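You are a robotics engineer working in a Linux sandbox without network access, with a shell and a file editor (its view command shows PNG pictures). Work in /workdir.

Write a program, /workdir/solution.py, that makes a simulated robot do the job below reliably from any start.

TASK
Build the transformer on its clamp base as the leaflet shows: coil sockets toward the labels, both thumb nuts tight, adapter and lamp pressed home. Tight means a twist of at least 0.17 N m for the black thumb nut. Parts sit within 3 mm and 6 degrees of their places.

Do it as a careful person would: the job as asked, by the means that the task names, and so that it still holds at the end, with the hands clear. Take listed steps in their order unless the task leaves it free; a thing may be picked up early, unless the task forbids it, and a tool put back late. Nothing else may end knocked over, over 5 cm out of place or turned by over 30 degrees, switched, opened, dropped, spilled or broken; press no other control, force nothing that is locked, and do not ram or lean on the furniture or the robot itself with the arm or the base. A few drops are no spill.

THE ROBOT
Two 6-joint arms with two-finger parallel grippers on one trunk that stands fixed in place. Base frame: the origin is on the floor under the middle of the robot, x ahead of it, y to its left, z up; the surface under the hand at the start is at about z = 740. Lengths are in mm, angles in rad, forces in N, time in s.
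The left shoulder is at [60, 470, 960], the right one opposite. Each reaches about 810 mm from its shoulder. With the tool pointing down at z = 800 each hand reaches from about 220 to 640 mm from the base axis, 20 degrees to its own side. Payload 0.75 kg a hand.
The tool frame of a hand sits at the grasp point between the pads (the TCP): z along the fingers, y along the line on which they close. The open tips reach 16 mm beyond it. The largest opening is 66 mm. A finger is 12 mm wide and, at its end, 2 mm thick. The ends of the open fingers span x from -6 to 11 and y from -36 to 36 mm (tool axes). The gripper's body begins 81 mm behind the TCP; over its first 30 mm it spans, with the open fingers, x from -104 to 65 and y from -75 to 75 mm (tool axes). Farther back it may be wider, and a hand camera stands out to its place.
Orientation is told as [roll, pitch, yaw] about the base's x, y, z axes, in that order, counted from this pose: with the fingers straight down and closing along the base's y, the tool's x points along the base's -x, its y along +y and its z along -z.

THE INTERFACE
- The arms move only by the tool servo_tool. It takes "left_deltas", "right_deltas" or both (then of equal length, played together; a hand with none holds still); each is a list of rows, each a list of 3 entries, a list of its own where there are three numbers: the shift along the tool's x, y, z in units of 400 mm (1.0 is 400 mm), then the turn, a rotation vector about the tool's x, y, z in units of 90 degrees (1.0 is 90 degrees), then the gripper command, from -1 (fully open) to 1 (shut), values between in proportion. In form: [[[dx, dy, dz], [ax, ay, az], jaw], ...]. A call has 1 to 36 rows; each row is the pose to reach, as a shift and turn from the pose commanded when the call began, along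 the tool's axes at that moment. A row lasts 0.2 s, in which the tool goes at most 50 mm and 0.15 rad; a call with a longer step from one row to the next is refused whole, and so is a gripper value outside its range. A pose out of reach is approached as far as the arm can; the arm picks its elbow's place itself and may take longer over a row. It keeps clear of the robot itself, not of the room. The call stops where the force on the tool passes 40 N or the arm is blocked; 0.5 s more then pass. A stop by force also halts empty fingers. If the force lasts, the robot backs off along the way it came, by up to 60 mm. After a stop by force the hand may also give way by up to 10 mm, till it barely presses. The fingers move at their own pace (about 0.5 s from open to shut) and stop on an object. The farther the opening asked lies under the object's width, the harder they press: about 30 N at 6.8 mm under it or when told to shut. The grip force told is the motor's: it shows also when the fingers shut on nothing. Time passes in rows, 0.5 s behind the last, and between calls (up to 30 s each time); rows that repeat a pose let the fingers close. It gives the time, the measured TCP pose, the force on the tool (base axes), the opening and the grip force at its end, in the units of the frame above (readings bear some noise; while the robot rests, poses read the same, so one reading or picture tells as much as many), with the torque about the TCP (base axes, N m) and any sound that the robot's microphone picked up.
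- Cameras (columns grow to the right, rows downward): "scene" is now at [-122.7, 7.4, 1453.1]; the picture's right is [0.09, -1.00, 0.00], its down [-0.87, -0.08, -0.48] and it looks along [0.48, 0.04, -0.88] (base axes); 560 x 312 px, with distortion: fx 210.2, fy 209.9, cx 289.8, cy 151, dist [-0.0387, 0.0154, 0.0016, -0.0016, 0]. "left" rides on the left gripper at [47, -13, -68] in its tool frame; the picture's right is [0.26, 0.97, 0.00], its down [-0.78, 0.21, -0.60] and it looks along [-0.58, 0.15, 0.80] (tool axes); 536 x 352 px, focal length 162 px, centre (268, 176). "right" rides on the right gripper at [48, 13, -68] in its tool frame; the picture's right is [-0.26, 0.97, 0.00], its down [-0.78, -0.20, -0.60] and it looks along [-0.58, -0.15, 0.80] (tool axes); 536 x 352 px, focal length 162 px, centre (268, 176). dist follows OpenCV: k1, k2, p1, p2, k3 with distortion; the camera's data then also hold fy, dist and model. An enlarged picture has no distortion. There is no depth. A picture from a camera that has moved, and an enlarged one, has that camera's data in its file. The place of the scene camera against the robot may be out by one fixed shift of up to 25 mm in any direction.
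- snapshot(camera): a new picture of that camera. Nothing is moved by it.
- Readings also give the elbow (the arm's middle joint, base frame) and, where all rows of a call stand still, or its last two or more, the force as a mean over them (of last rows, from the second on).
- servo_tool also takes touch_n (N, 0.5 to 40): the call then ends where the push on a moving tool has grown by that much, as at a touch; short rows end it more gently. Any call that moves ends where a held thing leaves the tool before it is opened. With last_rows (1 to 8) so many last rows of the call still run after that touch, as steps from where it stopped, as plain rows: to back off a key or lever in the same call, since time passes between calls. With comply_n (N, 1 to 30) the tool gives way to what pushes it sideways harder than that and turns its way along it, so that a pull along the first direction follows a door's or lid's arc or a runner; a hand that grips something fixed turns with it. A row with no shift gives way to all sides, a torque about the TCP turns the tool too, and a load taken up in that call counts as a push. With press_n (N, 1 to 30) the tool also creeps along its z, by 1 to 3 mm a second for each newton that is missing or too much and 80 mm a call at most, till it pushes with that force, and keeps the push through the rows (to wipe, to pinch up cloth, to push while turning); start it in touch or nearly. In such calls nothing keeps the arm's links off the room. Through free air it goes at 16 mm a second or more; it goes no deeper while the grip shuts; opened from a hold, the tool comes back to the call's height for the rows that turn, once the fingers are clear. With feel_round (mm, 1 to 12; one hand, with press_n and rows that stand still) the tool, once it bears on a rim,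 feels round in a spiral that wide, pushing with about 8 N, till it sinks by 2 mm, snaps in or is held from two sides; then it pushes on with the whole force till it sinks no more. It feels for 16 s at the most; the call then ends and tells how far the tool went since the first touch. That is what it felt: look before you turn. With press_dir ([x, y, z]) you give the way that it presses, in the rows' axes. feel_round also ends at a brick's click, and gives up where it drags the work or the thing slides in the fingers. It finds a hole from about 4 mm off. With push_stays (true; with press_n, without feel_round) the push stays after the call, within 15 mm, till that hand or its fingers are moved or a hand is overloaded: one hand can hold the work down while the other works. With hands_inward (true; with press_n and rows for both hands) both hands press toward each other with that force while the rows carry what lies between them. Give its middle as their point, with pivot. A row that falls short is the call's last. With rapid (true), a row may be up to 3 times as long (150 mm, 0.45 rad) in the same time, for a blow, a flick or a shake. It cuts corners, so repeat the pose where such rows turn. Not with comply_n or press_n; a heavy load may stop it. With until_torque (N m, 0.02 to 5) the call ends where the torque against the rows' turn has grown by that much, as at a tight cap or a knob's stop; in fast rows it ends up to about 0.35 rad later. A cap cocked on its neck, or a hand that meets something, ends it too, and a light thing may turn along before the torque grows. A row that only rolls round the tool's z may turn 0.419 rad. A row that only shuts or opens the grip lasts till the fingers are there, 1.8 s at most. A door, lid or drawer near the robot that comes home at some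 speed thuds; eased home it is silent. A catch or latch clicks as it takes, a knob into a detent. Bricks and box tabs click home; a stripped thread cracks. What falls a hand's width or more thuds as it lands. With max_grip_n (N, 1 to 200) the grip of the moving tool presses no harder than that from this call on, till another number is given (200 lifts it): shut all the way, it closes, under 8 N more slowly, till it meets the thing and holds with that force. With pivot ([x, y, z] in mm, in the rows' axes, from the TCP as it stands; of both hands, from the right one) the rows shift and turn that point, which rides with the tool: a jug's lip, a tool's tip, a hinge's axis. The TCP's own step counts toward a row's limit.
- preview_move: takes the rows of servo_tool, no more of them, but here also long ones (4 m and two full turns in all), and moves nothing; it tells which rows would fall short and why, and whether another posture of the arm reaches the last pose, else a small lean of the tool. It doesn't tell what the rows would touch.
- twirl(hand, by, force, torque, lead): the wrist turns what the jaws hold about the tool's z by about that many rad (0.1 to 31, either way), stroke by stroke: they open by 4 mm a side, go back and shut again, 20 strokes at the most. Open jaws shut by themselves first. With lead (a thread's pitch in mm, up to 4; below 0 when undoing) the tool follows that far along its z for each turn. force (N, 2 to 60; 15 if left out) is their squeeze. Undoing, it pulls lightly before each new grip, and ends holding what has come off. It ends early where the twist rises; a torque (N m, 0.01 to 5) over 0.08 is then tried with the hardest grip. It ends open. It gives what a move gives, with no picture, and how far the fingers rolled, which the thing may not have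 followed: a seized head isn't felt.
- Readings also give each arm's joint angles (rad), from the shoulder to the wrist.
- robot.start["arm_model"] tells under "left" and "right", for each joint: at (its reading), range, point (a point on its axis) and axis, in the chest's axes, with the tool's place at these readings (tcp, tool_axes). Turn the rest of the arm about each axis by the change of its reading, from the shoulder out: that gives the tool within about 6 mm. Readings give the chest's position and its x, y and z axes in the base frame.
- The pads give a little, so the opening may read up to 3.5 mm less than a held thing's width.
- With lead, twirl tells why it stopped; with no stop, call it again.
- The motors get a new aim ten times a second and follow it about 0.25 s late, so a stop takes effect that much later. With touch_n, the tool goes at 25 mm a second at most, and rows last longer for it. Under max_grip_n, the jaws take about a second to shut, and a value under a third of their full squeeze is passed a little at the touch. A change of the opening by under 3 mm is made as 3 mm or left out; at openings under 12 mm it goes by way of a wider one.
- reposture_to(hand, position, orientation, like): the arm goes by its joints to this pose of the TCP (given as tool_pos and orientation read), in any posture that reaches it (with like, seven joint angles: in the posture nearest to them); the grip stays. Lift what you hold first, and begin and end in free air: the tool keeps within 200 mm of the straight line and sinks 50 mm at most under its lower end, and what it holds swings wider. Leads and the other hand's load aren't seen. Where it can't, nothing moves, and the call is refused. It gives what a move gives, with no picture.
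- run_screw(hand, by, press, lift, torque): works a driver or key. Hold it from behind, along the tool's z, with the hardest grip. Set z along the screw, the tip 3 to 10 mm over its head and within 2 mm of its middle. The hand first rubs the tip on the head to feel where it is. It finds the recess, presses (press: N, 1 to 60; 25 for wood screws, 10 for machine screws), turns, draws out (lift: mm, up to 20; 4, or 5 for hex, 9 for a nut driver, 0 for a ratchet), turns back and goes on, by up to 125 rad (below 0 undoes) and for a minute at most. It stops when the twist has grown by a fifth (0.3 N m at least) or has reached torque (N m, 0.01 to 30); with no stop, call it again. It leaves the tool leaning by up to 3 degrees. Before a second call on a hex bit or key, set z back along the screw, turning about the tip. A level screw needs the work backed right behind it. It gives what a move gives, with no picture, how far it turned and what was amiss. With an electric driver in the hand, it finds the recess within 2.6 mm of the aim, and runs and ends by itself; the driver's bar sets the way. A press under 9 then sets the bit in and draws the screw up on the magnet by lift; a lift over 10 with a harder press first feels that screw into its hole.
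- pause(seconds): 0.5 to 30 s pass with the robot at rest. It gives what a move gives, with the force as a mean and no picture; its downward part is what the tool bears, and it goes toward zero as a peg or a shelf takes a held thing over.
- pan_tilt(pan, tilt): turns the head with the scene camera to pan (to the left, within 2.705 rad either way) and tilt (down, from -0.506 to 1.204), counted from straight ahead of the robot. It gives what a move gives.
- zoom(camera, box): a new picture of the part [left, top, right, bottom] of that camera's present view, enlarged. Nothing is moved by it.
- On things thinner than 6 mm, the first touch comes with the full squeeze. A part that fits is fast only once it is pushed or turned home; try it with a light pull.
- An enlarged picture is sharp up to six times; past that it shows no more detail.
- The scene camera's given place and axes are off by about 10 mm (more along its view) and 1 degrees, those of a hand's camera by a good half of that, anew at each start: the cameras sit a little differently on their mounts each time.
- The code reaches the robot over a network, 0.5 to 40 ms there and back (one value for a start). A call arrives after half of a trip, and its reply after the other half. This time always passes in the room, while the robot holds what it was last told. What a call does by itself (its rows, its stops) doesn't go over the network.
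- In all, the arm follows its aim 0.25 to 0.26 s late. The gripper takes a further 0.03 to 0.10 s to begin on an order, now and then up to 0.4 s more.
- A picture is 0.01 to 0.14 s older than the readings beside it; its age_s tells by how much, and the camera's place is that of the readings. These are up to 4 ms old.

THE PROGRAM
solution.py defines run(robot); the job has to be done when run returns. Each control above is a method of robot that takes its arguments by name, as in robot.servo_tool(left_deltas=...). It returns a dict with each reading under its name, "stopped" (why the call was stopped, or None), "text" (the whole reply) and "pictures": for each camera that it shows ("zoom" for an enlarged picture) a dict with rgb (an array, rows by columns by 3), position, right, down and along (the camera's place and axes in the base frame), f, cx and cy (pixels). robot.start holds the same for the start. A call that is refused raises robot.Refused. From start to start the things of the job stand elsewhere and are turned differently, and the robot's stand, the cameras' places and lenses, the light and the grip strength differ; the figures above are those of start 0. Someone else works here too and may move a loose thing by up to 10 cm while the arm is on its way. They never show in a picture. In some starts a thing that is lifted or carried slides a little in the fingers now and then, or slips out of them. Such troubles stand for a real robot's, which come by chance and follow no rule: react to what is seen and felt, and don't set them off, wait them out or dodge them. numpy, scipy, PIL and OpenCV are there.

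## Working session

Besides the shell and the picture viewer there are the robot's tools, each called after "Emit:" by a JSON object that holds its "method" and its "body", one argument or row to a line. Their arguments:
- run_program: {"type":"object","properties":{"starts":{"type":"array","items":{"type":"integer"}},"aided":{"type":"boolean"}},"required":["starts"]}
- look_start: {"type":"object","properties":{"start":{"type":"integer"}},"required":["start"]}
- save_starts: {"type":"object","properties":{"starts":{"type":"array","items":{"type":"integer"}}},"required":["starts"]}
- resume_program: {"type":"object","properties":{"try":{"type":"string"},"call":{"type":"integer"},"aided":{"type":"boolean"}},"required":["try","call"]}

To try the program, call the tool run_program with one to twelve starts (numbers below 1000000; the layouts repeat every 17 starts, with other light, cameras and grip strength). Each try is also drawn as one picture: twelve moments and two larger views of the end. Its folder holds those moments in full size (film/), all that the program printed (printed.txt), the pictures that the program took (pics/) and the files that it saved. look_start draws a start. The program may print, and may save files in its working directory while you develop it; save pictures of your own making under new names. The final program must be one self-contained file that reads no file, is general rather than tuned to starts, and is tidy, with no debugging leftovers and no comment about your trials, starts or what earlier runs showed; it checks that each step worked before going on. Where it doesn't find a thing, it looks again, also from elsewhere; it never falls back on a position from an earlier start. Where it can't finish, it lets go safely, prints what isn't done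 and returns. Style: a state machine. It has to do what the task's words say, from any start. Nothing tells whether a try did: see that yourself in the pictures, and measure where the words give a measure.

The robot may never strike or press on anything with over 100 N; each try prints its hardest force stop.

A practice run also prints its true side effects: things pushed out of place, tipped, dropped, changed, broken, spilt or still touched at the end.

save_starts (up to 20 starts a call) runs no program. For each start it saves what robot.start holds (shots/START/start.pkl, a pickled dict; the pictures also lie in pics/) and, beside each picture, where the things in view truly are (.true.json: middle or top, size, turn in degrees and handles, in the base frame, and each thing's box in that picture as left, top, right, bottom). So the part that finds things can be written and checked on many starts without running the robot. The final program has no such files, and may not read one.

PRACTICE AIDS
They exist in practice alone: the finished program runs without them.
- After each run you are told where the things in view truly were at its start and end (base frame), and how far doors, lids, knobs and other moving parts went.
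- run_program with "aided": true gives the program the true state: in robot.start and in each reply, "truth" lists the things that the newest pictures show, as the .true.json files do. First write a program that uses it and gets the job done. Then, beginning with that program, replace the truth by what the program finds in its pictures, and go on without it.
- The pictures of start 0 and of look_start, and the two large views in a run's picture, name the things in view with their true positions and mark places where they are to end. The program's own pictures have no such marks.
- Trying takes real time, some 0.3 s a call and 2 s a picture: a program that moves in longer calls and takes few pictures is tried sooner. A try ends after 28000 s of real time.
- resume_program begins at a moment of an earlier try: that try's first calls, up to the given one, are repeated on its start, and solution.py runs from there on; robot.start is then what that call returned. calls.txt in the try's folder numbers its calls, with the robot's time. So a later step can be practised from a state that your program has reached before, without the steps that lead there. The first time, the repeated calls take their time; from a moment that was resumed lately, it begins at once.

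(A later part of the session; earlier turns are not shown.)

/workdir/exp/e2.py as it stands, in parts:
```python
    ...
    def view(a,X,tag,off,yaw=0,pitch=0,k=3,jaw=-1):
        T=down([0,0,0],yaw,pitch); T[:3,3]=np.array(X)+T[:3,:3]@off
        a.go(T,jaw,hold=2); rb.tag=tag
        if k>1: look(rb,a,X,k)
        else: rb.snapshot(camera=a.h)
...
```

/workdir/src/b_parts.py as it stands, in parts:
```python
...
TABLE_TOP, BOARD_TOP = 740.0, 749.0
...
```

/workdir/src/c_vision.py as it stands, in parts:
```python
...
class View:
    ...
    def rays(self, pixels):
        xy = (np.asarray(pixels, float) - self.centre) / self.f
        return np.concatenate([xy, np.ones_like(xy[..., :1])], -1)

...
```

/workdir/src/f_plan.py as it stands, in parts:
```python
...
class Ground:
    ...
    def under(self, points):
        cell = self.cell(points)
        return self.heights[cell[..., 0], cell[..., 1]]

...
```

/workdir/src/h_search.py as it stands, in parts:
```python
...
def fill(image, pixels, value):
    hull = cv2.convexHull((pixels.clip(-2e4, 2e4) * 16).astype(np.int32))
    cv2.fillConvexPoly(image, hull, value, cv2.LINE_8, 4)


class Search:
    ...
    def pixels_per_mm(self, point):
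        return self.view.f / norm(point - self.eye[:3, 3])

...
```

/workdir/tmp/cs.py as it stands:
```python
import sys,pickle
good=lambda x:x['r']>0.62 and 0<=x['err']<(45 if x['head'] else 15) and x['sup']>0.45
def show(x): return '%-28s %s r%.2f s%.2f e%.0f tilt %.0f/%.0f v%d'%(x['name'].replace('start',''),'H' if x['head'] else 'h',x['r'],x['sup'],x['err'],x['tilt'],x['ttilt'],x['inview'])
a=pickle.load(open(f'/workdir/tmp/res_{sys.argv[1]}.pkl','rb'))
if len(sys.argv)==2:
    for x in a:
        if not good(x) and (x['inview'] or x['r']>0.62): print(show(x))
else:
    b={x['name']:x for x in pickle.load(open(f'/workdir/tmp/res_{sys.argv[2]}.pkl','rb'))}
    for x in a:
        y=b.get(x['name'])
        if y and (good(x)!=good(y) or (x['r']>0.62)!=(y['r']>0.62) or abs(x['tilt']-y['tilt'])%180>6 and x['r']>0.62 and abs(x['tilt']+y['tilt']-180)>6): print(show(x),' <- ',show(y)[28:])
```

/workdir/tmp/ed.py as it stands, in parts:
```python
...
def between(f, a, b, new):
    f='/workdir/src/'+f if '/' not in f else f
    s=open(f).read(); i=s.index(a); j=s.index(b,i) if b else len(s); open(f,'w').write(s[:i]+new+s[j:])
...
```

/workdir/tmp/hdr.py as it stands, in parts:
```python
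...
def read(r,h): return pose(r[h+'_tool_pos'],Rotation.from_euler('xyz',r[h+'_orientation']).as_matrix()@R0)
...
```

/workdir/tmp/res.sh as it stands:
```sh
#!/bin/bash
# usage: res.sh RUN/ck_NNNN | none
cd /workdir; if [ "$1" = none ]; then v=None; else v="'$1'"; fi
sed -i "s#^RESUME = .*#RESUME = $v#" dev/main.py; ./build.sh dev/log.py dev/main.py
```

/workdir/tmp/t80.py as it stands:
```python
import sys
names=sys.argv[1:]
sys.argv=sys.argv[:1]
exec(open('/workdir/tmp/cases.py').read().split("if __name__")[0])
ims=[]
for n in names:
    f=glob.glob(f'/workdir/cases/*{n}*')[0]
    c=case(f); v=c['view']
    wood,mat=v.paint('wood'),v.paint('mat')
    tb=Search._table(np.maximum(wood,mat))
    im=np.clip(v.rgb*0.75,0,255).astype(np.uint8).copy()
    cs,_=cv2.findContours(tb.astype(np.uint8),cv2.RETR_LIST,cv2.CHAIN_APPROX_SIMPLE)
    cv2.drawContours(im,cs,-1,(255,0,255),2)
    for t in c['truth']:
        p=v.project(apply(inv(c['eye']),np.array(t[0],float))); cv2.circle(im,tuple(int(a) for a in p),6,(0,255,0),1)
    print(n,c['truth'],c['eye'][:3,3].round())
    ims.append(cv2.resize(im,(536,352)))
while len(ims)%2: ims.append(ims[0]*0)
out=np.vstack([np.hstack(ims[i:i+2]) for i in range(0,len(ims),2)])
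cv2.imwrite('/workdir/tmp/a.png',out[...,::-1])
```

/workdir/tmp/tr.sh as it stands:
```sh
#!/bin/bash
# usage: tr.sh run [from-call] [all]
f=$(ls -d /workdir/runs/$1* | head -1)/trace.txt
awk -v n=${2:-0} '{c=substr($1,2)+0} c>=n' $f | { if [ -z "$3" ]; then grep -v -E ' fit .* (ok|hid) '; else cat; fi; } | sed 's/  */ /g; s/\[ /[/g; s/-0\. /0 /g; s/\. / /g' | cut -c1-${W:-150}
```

View /workdir/tmp/a.png

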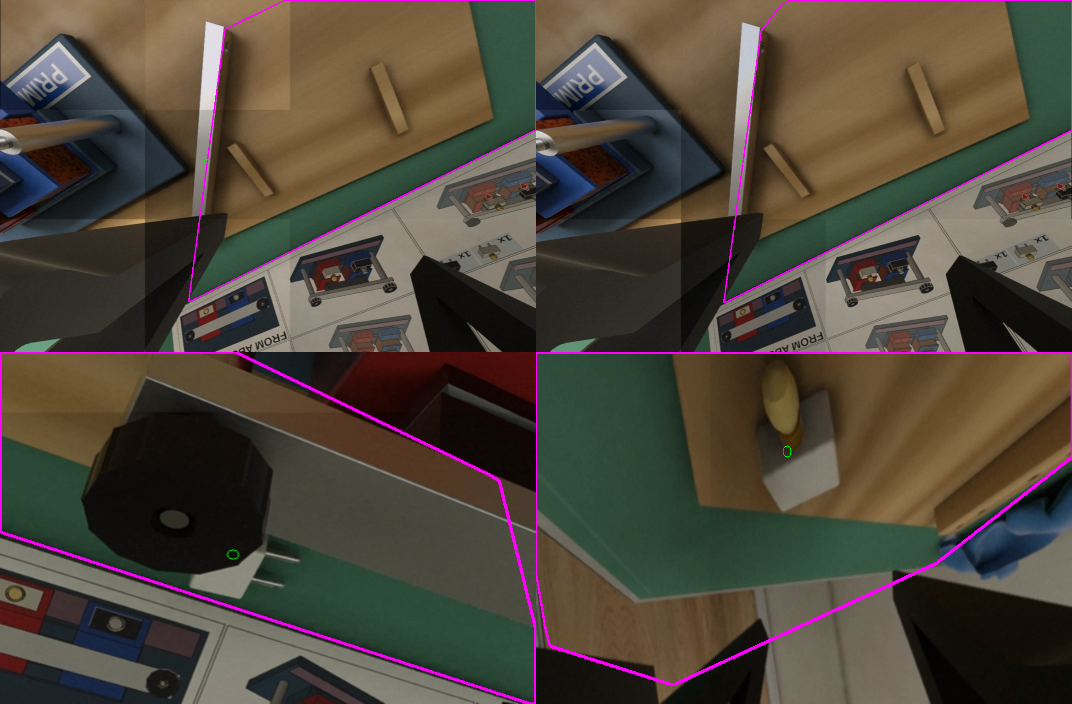

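```bash
cd /workdir && cat tmp/t44.py; ls cases | grep 117 | head; W=150 tmp/tr.sh 056_start117 70 | grep -v "  fit " | head -60
```

```text
__name__='x'
exec(open('/workdir/tmp/treplay.py').read())
def say(*a): print(*a)
def resume(run,call):
    job=ck(run,call); rb=Replay(run); rb.i=call; b=job.bench
    for o in [b,b.head,*b.arms,*b.eyes.values()]: o.robot=rb
    return job
if len(sys.argv)>1:
  for a in sys.argv[1:]:
    run,call=a.split(':'); job=resume(run,int(call)); t0=time.time()
    try: print(job.search())
    except (StopIteration,Setback) as e: print(e)
    print(job.part.name,job.part.known,pq(job.part.place),round(time.time()-t0))
036_55_0117_BLUE_COIL.pkl
[80 118s] locate scene core False 1.13 [238.9 271.1 750 73.7 61.9 61.9] 0.46
[80 118s] == check (270)
[80 118s] == choose (270)
[80 118s] core left at [239.3 272.1 750 73.4 62.5 62.5] grasp [35 7 7.7 90.7 90.7 -52.4] rest False
[80 118s] == approach (270)
[87 126s] locate left core False 0.5 [240.4 271.5 750 73.4 62.4 62.4] 0.46
[87 126s] locate left core True 0.5 [240.4 271.5 750 73.4 62.4 62.4] 0.46
[87 126s] SETBACK core it is not where it was
[87 126s] == recover (286)
[88 130s] == search (290)
[98 134s] locate scene core False 0.79 [199.9 255.5 775 0 0 90 ] 0.12
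[98 134s] fit s core NO n76 s0.13 v1.00 m0 [0.3 0.2 -0.6 0 -0.1 0 ]
[98 134s] == check (306)
[98 134s] == choose (306)
[98 134s] core left at [198.2 257.5 775 0 0 89.2] grasp [-35 -7.7 29 -110.4 -110.4 -29.6] rest False
[98 134s] == approach (306)
[101 144s] fit l core NO n46 s0.15 v0.57 m20 [-2.8 8.1 0.2 0.1 1 -6.5]
[107 144s] locate left core False 0.5 [189.9 229.3 789.2 81.7 70.3 -72.7] 0.17
[107 144s] locate left core True 0.5 [189.9 229.3 789.2 81.7 70.3 -72.7] 0.17
[107 144s] SETBACK core it is not where it was
[107 144s] == recover (323)
[108 150s] == search (328)
[118 153s] locate scene core False 0.88 [219.8 268.8 758.4 80.3 79.8 61.3] 0.31
[118 153s] == check (340)
[118 153s] == choose (340)
[118 153s] core left at [214.7 271.6 758.7 82 81 60.3] grasp [-35 7.9 6.7 85.5 85.5 -57.1] rest False
[118 153s] == approach (340)
[121 162s] fit l core NO n87 s0.24 v0.79 m16 [5.3 3.3 -4.3 0.4 -2.6 -8.8]
[127 162s] locate left core False 0.42 [227 236.7 843 84.6 94.1 62.2] 0.11
[127 162s] locate left core True 0.42 [227 236.7 843 84.6 94.1 62.2] 0.11
[127 162s] SETBACK core it is not where it was
[127 162s] == recover (354)
[128 168s] == search (358)
[138 171s] locate scene core False 0.59 [204.8 318.4 775 0 0 120 ] 0.07
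[138 171s] locate scene core True 0.59 [204.8 318.4 775 0 0 120 ] 0.07
[148 183s] locate left core False 0 False None
[148 183s] locate left core True 0 False None
[158 191s] locate left core False 0 False None
[158 191s] locate left core True 0 False None
[168 197s] locate left core False 0.71 [219 333.9 792.4 -79.7 81 61.8] 0.27
[168 197s] fit l core NO n58 s0.23 v1.00 m5 [0 0.2 1 0.9 -0.1 0.8]
[168 197s] == check (420)
[168 197s] == choose (420)
[168 197s] core left at [225 335.6 793.7 -75.1 94.7 74.9] grasp [-10 0 -12.5 0 120 0 ] rest [320 0 784 0 0 -80.]
[168 197s] == approach (422)
[172 210s] fit l core NO n37 s0.14 v1.00 m5 [-5.6 -0.9 0.8 -0.1 -0.5 -2 ]
[178 210s] locate left core False 0.63 [197 327.4 785 -76.6 64.3 76.6] 0.18
[178 210s] fit l core NO n83 s0.18 v1.00 m1 [0.6 0.2 1.2 -0.1 0.1 0 ]
[178 210s] == choose (444)
[178 210s] == inspect (444)
[186 221s] locate left core False 0.69 [156.9 363.1 895.4 -80.5 71.1 58.1] 0.12
[186 221s] fit l core NO n28 s0.12 v0.95 m0 [0.1 0.1 -0.1 -0.1 -0.1 0 ]
[186 221s] == choose (463)
[186 221s] core left at [163.2 362.8 885.8 -80.4 68.7 54 ] grasp [-43.7 0 5.7 0 105 0 ] rest False
[186 221s] == approach (465)
[186 221s] SETBACK core no free path for the left arm
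[186 221s] == recover (465)
[187 226s] == search (470)
[187 226s] SETBACK core no free path for the left arm
[187 226s] == recover (470)
```

```bash
cd /workdir && cat src/i_bench.py
```

```text
# ---------------------------------------------------------------------------
# The bench: arms, cameras and things as the robot believes them to be
# ---------------------------------------------------------------------------

def sliding(part, shift, angle):
    """The covariance of a held part that slides (mm) and turns (degrees) between the pads."""
    across = adjoint(inv(part.local) @ pose(FINGERTIP - 5 * UP))
    return across @ spread((shift, shift / 6, shift), (angle / 4, angle, angle / 6)) @ across.T


class Bench:
    """Moves the arms among the things, and keeps the belief in step with what the cameras show."""

    WORK_AREA = np.array([(x, y, z) for x, z in ((190, 740), (740, 900)) for y in (-450, 490)])

    def __init__(self, robot):
        self.robot, self.belief = robot, Belief()
        self.arms = [Arm(robot, side, self.belief) for side in SHOULDERS]
        self.eyes = {arm: Camera(robot, arm.side, arm.camera) for arm in self.arms}
        self.head = Camera(robot, "scene", Node(self.belief, None, np.eye(4), spread(1, 1)))
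        self.things = [Thing(self.belief, name, kind) for name, kind in (
            ("board", BOARD), ("leaflet", LEAFLET), ("base", BASE), ("red coil", RED_COIL), ("blue coil", BLUE_COIL),
            ("bar", BAR), ("core", CORE), ("yoke", YOKE), ("lamp", LAMP), ("adapter", ADAPTER),
            ("thumb nut", NUT), ("thumb nut", NUT))]
        self.board, self.leaflet, self.base = self.things[:3]
        for thing in self.things:
            thing.haunts += [(self.board, T, spread((2, 2, 0.3), (0.5, 0.5, 2))) for T in STORAGE.get(thing.kind, ())]
        self.decoys = []  # (kind, point) of finds that a closer look did not bear out

    def others(self, *skipped):
        """The known things that are not in a hand."""
        held = [arm.load for arm in self.arms]
        return [thing for thing in self.things if thing.known and thing not in skipped and thing not in held]

    def arms_near(self, point):
        """Both arms, the nearer one first."""
        return sorted(self.arms, key=lambda arm: norm(arm.root.place[:3, 3] - point))

    # Moving

    def go(self, arm, T):
        """Takes the tool to T along a free path."""
        arm.travel(plan_path(Space(self.others()), arm, arm.posture_for(T)))

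    def rise(self, arm, least=35.0):
        """Lifts the hand: an empty one along its pads, a loaded one straight up until its load comes clear."""
        across = arm.place[:3, 1]
        way = unit(UP - across[2] * across)
        if arm.load:
            skin, way = apply(arm.load.place, arm.load.kind.skin), UP
            least = max(least, (Space(self.others()).grown(skin, 3) - skin[:, 2]).max() + 10)
        heights = np.linspace(0, least, int(least / 8) + 2)[1:]
        arm.follow([raised(arm.posture, height, way) for height in heights], dwell=1)

    def park(self, arm):
        T = pose((300, SHOULDERS[arm.side][1], 1080), TOOL_DOWN)
        if norm(arm.place[:3, 3] - T[:3, 3]) > 50:
            self.go(arm, T)

    def make_room_for(self, arm):
        for other in self.arms:
            if other is not arm:
                self.park(other)

    def view_from(self, arm, point, distance, yaw, leans=(0, 15, 30, 45), ahead=0.3):
        """Brings the hand's camera to look at a point, from the robot's side or by yaw degrees from its own.

        leans: tilts of the hand to try.  ahead: how far beyond the fingertips the point is to be seen.
        Returns whether the arm can do that."""
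        space = Space(self.others())
        for farther, lean in itertools.product((1, 1.25, 1.6), leans):
            R = rot_z(-yaw * DEG * np.sign(SHOULDERS[arm.side][1])) @ rot_y(-lean * DEG) @ TOOL_DOWN
            spot = apply(arm.camera.local, farther * distance * unit(UP - ahead * Y_AXIS))
            q = arm.posture_for(pose(point - R @ spot, R))
            points, room = body(arm, q[None], FULL_OPENING)
            if strain(q) < 0.8 and not space.cramped(points, np.maximum(room + 6, 18)).any():
                self.make_room_for(arm)
                arm.travel(plan_path(space, arm, q))
                if arm.jaw < FULL_OPENING:
                    arm.set_jaw(FULL_OPENING)
                return True
        return False

    # Seeing

    def blockers(self, camera, skipped):
        """What may hide the node skipped from a camera."""
        found = [(thing.shape, thing.place, 0.7) for thing in self.things
                 if thing.known and thing.root.known and thing not in (skipped, self.board)]
        for arm in self.arms:
            own = camera is self.eyes[arm]
            if skipped is not arm.tool:
                found.append((fingers(round(arm.opening)), arm.place, 1.2 if own else 4))
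            if not own:
                _, elbow, wrist, _ = chain(arm.posture)
                found.append((HAND_BODY, arm.place, 8))
                for a, b in ((np.zeros(3), elbow), (elbow, wrist)):
                    axes = Rotation.align_vectors([b - a], [UP])[0].as_matrix()
                    found.append((LIMB, arm.root.place @ pose(a, axes), 12))
        back = inv(camera.node.place)
        return [(shape, back @ T, margin) for shape, T, margin in found]

    def fit(self, camera, view, node, shape=None, least=0.3):
        """Corrects the belief if the view shows a thing about where it is expected.

        Returns the share of its edges that were found: 0 if that is under least, None if it is hidden."""
        T, _, covariance = self.belief.link(camera.node, node)
        covariance, blockers = covariance + self.fit_error(T), self.blockers(camera, node)
        fit = Fit(view, shape or node.shape, T, covariance, blockers)
        if any(node is arm.load and camera is self.eyes[arm] for arm in self.arms):
            slid = Fit(view, node.shape, T, covariance + sliding(node, 3, 4), blockers, seed=1)
            if slid.support > fit.support + 0.04:
                fit = slid
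        if fit.support < 0.5 and fit.in_plain_view and not shape:
            wider = Fit(view, node.shape, T, 3 * covariance + spread(4, 2), blockers, seed=1)
            if wider.support > max(fit.support + 0.15, 0.55) and wider.in_plain_view:
                fit = wider
        surprise = fit.change @ np.linalg.solve(covariance, fit.change)
        say_fit(self, camera, view, node, fit, surprise)  #dev
        if fit.count < 15 or fit.support < np.interp(surprise, (30, 100), (least, 0.5)):
            return 0 if fit.in_plain_view else None
        if surprise > 30:
            if fit.count < 120 and fit.visible < 0.6:
                return None
            self.blame(camera, node, fit.change)
        self.take_in(camera, node, fit)
        return fit.support

    @staticmethod
    def fit_error(T):
        """The error that remains in the fit of a thing at T in a camera's frame, most of it in depth."""
        sight = inv(T)[:3, 3]
        return spread(0.15 + 0.0003 * norm(sight), 0.25) + np.pad(0.005 ** 2 * np.outer(sight, sight), (0, 3))

    def take_in(self, camera, node, fit):
        self.belief.correct(self.belief.link(camera.node, node)[1], fit.information, fit.pull, self.fit_error(fit.T))

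    def blame(self, camera, node, change):
        """Makes room in the belief for an unforeseen change: the thing has moved, or a hand is not where it seems."""
        hands = [arm.tool for arm in self.arms if (camera is self.eyes[arm]) != (node is arm.load)]
        for culprit in [node] + (hands if not isinstance(node.parent, Thing) else []):
            local = adjoint(inv(culprit.place) @ node.place) @ change
            if culprit in (self.board, self.leaflet, self.base):
                local[2:5] = 0
            culprit.doubt(np.outer(local, local))

    def measure(self, camera, things, framed=None, least=0.3):
        """Fits the things in one picture that holds them all, or those framed."""
        view = camera.look_at(np.vstack([apply(thing.place, thing.shape.corners) for thing in framed or things]))
        return [self.fit(camera, view, thing, least=least) for thing in things]

    def measure_assembly(self, camera, framed, held=()):
        """Fits the base, all that is built on it and what is held over it, in one picture."""
        self.base.doubt(spread((0.3, 0.3, 0), (0, 0, 0.15)))
        things = [thing for thing in self.others() if thing.root is self.base]
        things = [*held, *sorted(things, key=lambda thing: thing is not self.base)]
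        return dict(zip(things, self.measure(camera, things, framed)))

    def lay_on_ground(self, thing):
        """Takes in that a loose thing lies flat if it seems to lie nearly so, and never within the table."""
        if thing.parent:
            return
        kind, middle = thing.kind, pose(thing.shape.middle)
        tip = tipping(kind, thing.place[:3, :3], kind.rests)
        level = thing.place @ middle @ pose(rotation=turn(tip)) @ inv(middle)
        T, flat = Ground(self.others(thing)).settle(kind, level, thing.middle[2])
        if flat and norm(tip) < 5 * DEG and abs(T[2, 3] - level[2, 3]) < 3.5:
            thing.tie(T, spread((1000, 1000, 0.3), (0.3, 0.3, 1000), T))
        skin = apply(thing.place, kind.skin)
        sunk = (Ground([self.board]).under(skin) - skin[:, 2]).max()
        if 0 < sunk < 3:
            thing.local = shifted(thing.local, sunk * UP)

    def locate(self, camera, view, thing, favourites=()):
        """Searches a whole view for a thing, at last also on top of the others; returns whether it is there."""
        thing.known = False
        ground = Ground([other for other in self.others(self.leaflet) if other.root.known])
        for on_things, enough in ((False, 0.62), (True, 0.8))[:2 if self.base.known and thing.kind.grips else 1]:
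            search = Search(view, camera.node.place, thing.kind, ground, self.blockers(camera, thing), on_things)
            rating, T, covariance, fit = search.best(
                self.belief.link(self.board if self.board.known else None, camera.node)[2],
                [*favourites, *((node.place @ T, covariance) for node, T, covariance in thing.haunts if node.known)],
                [point for kind, point in self.decoys if kind is thing.kind],
                [(other.shape, inv(thing.place) @ other.place) for other in self.others() if other.root is thing])
            say('   locate', camera.name, thing.name, on_things, round(rating, 2), T is not None and pq(T), fit and round(fit.support, 2))  #dev
            if rating > enough:
                thing.known, thing.seen_closely = True, camera is not self.head
                thing.put(None, T, covariance + spread((60, 60, 0), (0, 0, 20), T))
                self.take_in(camera, thing, fit)
                self.fit(camera, view, thing)
                break
        return thing.known

    def locate_near(self, arm, thing, point, reach, favourites=()):
        """Searches for a thing around a point through a hand's camera."""
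        camera = self.eyes[arm]
        area = point + reach * np.array([(x, y, z) for x in SIDES for y in SIDES for z in (-0.1, 0.3)])
        view = camera.panorama(area, 2.5 * norm(point - arm.camera.place[:3, 3]))
        return self.locate(camera, view, thing, favourites)

    def aim_head(self, pan, tilt):
        self.robot.pan_tilt(pan=pan, tilt=tilt)
        told = View(self.robot.snapshot(camera="scene")["pictures"]["scene"]).told
        self.head.node.put(None, told, spread(15, 1.2))

    def survey(self):
        """Checks the loose things in the head camera's view, and searches it for those that are missing."""
        view = self.head.panorama(self.WORK_AREA, 1150)
        for thing in self.others():
            if not thing.parent:
                thing.doubt(spread((2, 2, 0), (0, 0, min(2, 100 / thing.shape.radius)), thing.place))
                seen = self.fit(self.head, view, thing)
                thing.known = seen is None or seen > 0.45
        for thing in self.things:
            if not thing.known and self.locate(self.head, view, thing) and thing is self.base:
                self.board.flip(HALF_TURN[int(thing.place[:3, 1] @ self.board.place[:3, 1] < 0)])

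    def hunt(self, thing):
        """Searches for a thing through the hands' cameras, also behind what hides it from the head."""
        behind = self.base.place[:3, 3] + (80, 0, 0) if self.base.known else np.array([500, 0, BOARD_TOP])
        for arm in self.arms:
            side = np.sign(SHOULDERS[arm.side][1])
            points = np.array([behind + (0, 60 * side, 0), (520, 280 * side, BOARD_TOP),
                               (330, 280 * side, BOARD_TOP), (330, 60 * side, BOARD_TOP)])
            for point, yaw in zip(points, (90, 45, 90, 90)):
                if self.view_from(arm, point, 270, yaw) and self.locate_near(arm, thing, point, 140):
                    return True
        return False

    def see_fingers(self, arm):
        camera, shape = self.eyes[arm], fingers(round(arm.opening, 1))
        self.fit(camera, camera.look_at(apply(arm.place, shape.point), 12), arm.tool, shape)

    def calibrate(self, arm):
        """Learns where the hand and its camera truly are from views of the fingers, the base and the board."""
        camera, point = self.eyes[arm], self.base.place[:3, 3] + (-20, 30 * np.sign(SHOULDERS[arm.side][1]), 40)
        for distance, yaw in ((340, 35), (290, 90), (280, 0)):
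            if self.view_from(arm, point, distance, yaw, ahead=0):
                wide = camera.enlarge(camera.size / 2, 1)
                camera.balance(wide["rgb"])
                self.see_fingers(arm)
                if self.fit(camera, View(wide, camera.gain), self.base):
                    self.fit(camera, View(wide, camera.gain), self.board)
                    self.measure(camera, [self.base])
```

```bash
cd /workdir && grep -n "def rays" -A6 src/c_vision.py && grep -n "class Ground" -A50 src/f_plan.py | head -80
```

```text
51:    def rays(self, pixels):
52-        xy = (np.asarray(pixels, float) - self.centre) / self.f
53-        return np.concatenate([xy, np.ones_like(xy[..., :1])], -1)
54-
55-    def holds(self, pixels, border=0):
56-        return ((pixels >= border) & (pixels <= self.size - 1 - border)).all(-1)
57-
7:class Ground:
8-    """The height of the table and the things on it, for each square mm."""
9-
10-    CORNER, SIZE = np.array([100, -620]), np.array([800, 1280])
11-    ROBOT_PLATFORM = 180, 849.0  # up to this x, so high, with the margin that the servo keeps
12-    NEIGHBOURS = 525, 830.0  # from this y on, so high
13-
14-    def __init__(self, things):
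15-        self.heights = np.full(self.SIZE, TABLE_TOP, np.float32)
16-        self.heights[:self.ROBOT_PLATFORM[0] - self.CORNER[0]] = self.ROBOT_PLATFORM[1]
17-        self.heights[:, self.NEIGHBOURS[0] - self.CORNER[1]:] = self.NEIGHBOURS[1]
18-        for thing in things:
19-            berth = 25 if thing.kind is LEAFLET else 0
20-            for solid in thing.shape.solids:
21-                self._raise(solid, shifted(thing.place, berth * UP))
22-
23-    def _raise(self, solid, T):
24-        """Raises the heights to the top of a solid at the pose T."""
25-        corners = self.cell(apply(T, solid.corners))
26-        (x0, y0), (x1, y1) = corners.min(0), corners.max(0) + 1
27-        x, y = np.arange(x0, x1)[:, None] + self.CORNER[0], np.arange(y0, y1) + self.CORNER[1]
28-        top, bottom = np.inf, -np.inf
29-        for a, b, c, d in solid.planes @ inv(T):
30-            level = -(a * x + b * y + d) / (max(c, 1e-6) if c >= 0 else min(c, -1e-6))
31-            top, bottom = (np.minimum(top, level), bottom) if c >= 0 else (top, np.maximum(bottom, level))
32-        patch = self.heights[x0:x1, y0:y1]
33-        np.maximum(patch, np.where(top > bottom, top, 0), out=patch)
34-
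35-    def cell(self, points):
36-        return np.clip((points[..., :2] - self.CORNER + 0.5).astype(np.int32), 0, self.SIZE - 1)
37-
38-    def under(self, points):
39-        cell = self.cell(points)
40-        return self.heights[cell[..., 0], cell[..., 1]]
41-
42-    def settle(self, kind, T, ceiling=np.inf):
43-        """Where a thing let go at T comes to rest on what is not above ceiling, and whether it lies flat there."""
44-        for tipped in range(3):
45-            points, centre = apply(T, kind.skin), apply(T, kind.balance)
46-            floor = np.minimum(self.under(points), ceiling)
47-            if np.ptp(floor) < 0.5 and not tipped:
48-                return shifted(T, UP * (floor - points[:, 2]).max()), True
49-            levers = np.c_[np.ones(len(points)), (points - centre)[:, :2]]
50-            bounds = [(None, None), (-0.15, 0.15), (-0.15, 0.15)]
51-            lift, a, b = linprog([1, 0, 0], -levers, points[:, 2] - floor, bounds=bounds).x
52-            T = pose(centre + lift * UP, turn((b, -a, 0))) @ pose(-centre) @ T
53-        return T, False
54-
55-
56-class Space(Ground):
57-    """The ground grown by several margins, to test points for the room they have."""
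```

```bash
cd /workdir && cat > tmp/e5.py <<'EOF'
exec(open('/workdir/tmp/ed.py').read())
between(H,'''    @staticmethod
    def _table(bare):''','''    def pixels_per_mm(self, point):''','''    def _table(self, bare):
        """Which pixels lie within the outline of the mat and the board."""
        _, labels, stats, _ = cv2.connectedComponentsWithStats((cv2.blur(bare, (9, 9)) > 0.6).astype(np.uint8))
        large = 1 + np.flatnonzero(stats[1:, 4] > 0.1 * stats[1:, 4].max(initial=0))
        grid = 8 * np.argwhere(np.isfinite(bare[::8, ::8]))[:, ::-1]
        on_board = np.abs(self.ground.under(self.point(grid, BOARD_TOP)) - BOARD_TOP) < 2
        pixels, table = np.vstack([np.argwhere(np.isin(labels, large))[:, ::-1], grid[on_board]]), np.zeros_like(bare)
        if len(pixels):
            fill(table, pixels, 1)
        return table

    def point(self, pixel, height):
        """Where the line of sight through a pixel reaches a height."""
        ray = self.view.rays(pixel) @ self.eye[:3, :3].T
        return self.eye[:3, 3] + ray * (height - self.eye[2, 3]) / np.minimum(ray[..., 2:], -0.05)

''')
EOF
grep -n "def between" -A8 tmp/ed.py; python tmp/e5.py && sed -n 40,66p src/h_search.py && tmp/res.sh none >/dev/null; time OMP_NUM_THREADS=1 python tmp/cases.py n4; python tmp/cs.py n4 n2
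```

```text
4:def between(f, a, b, new):
5-    f='/workdir/src/'+f if '/' not in f else f
6-    s=open(f).read(); i=s.index(a); j=s.index(b,i) if b else len(s); open(f,'w').write(s[:i]+new+s[j:])
7-A,B,C,D,E,F,G,H,I,J='a_geom.py b_parts.py c_vision.py d_belief.py e_arm.py f_plan.py g_eyes.py h_search.py i_bench.py j_job.py'.split()
        colour = np.max([view.paint(name) for name in kind.colours], 0) * (1 - backdrop)
        painted, shiny, beside = 1.5 * colour - 0.5 - 0.5 * bare, 0.6 - 1.2 * bare, -colour
        on_table = self.unexplained * self._table(np.maximum(wood, mat))
        self.merits = cv2.merge([painted, shiny, beside]) * (on_table if kind.grips else self.unexplained)[..., None]
        self.colour = colour * on_table

    def _table(self, bare):
        """Which pixels lie within the outline of the mat and the board."""
        _, labels, stats, _ = cv2.connectedComponentsWithStats((cv2.blur(bare, (9, 9)) > 0.6).astype(np.uint8))
        large = 1 + np.flatnonzero(stats[1:, 4] > 0.1 * stats[1:, 4].max(initial=0))
        grid = 8 * np.argwhere(np.isfinite(bare[::8, ::8]))[:, ::-1]
        on_board = np.abs(self.ground.under(self.point(grid, BOARD_TOP)) - BOARD_TOP) < 2
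        pixels, table = np.vstack([np.argwhere(np.isin(labels, large))[:, ::-1], grid[on_board]]), np.zeros_like(bare)
        if len(pixels):
            fill(table, pixels, 1)
        return table

    def point(self, pixel, height):
        """Where the line of sight through a pixel reaches a height."""
        ray = self.view.rays(pixel) @ self.eye[:3, :3].T
        return self.eye[:3, 3] + ray * (height - self.eye[2, 3]) / np.minimum(ray[..., 2:], -0.05)

    def pixels_per_mm(self, point):
        return self.view.f / norm(point - self.eye[:3, 3])

    def seeds(self, count):
        """Pixels in the middle of patches of the right colour and about the right size."""
349 cases; good 273 missed 48 doubtful 8 time 491.55610370635986
035_47_0798_LAMP             h r0.77 s0.48 e6 tilt 89/90 v1  <-   h r0.96 s0.56 e198 tilt 106/90 v1
035_47_0815_LAMP             h r0.87 s0.54 e6 tilt 90/90 v1  <-   h r0.87 s0.27 e219 tilt 90/90 v1
035_47_0881_LAMP             h r0.86 s0.46 e17 tilt 90/90 v1  <-   h r0.00 s0.00 e-1 tilt -1/-1 v1
038_56_0305_BAR              H r1.26 s0.70 e4 tilt 53/138 v1  <-   H r1.30 s0.72 e18 tilt 67/138 v1
038_56_0402_BAR              h r0.59 s0.44 e67 tilt 89/90 v1  <-   h r0.84 s0.71 e2 tilt 89/90 v1
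038_56_0583_BAR              h r1.16 s0.73 e41 tilt 116/90 v1  <-   h r1.12 s0.69 e8 tilt 89/90 v1
038_56_0669_BAR              h r0.81 s0.32 e46 tilt 89/90 v1  <-   h r1.06 s0.70 e4 tilt 90/90 v1
038_56_0746_BAR              h r0.98 s0.68 e5 tilt 89/90 v1  <-   h r0.34 s0.21 e53 tilt 90/90 v1
038_59_0820_LAMP             h r0.00 s0.00 e-1 tilt -1/-1 v1  <-   h r0.73 s0.60 e4 tilt 90/90 v1
real	4m9.188s
user	8m7.438s
sys	0m4.347s
```

```bash
cd /workdir && sed -i 's/    tb=Search._table(np.maximum(wood,mat))/    s,(r,T,cov,fit)=solve(c); tb=s._table(np.maximum(wood,mat))/' tmp/t80.py && sed -i 's/    print(n,c/    fit and [cv2.polylines(im,[cv2.convexHull(v.project(apply(fit.T,so.corners)).astype(np.int32))],True,(255,0,0),1) for so in s.kind.shape.solids]\n    print(n,c/' tmp/t80.py; rm -f tmp/a.png; python tmp/t80.py 038_56_0402 038_56_0583 038_56_0669 038_59_0820
```

```text
038_56_0402 [([451.0, 235.0, 760.0], -45.0, 90)] [ 305.  149. 1004.]
038_56_0583 [([311.0, -17.0, 760.0], -60.0, 90)] [452. -93. 972.]
038_56_0669 [([305.0, -21.0, 760.0], -63.0, 90)] [454. -93. 972.]
038_59_0820 [([594.0, 41.0, 748.0], 9.0, 90)] [365. -31. 955.]
```

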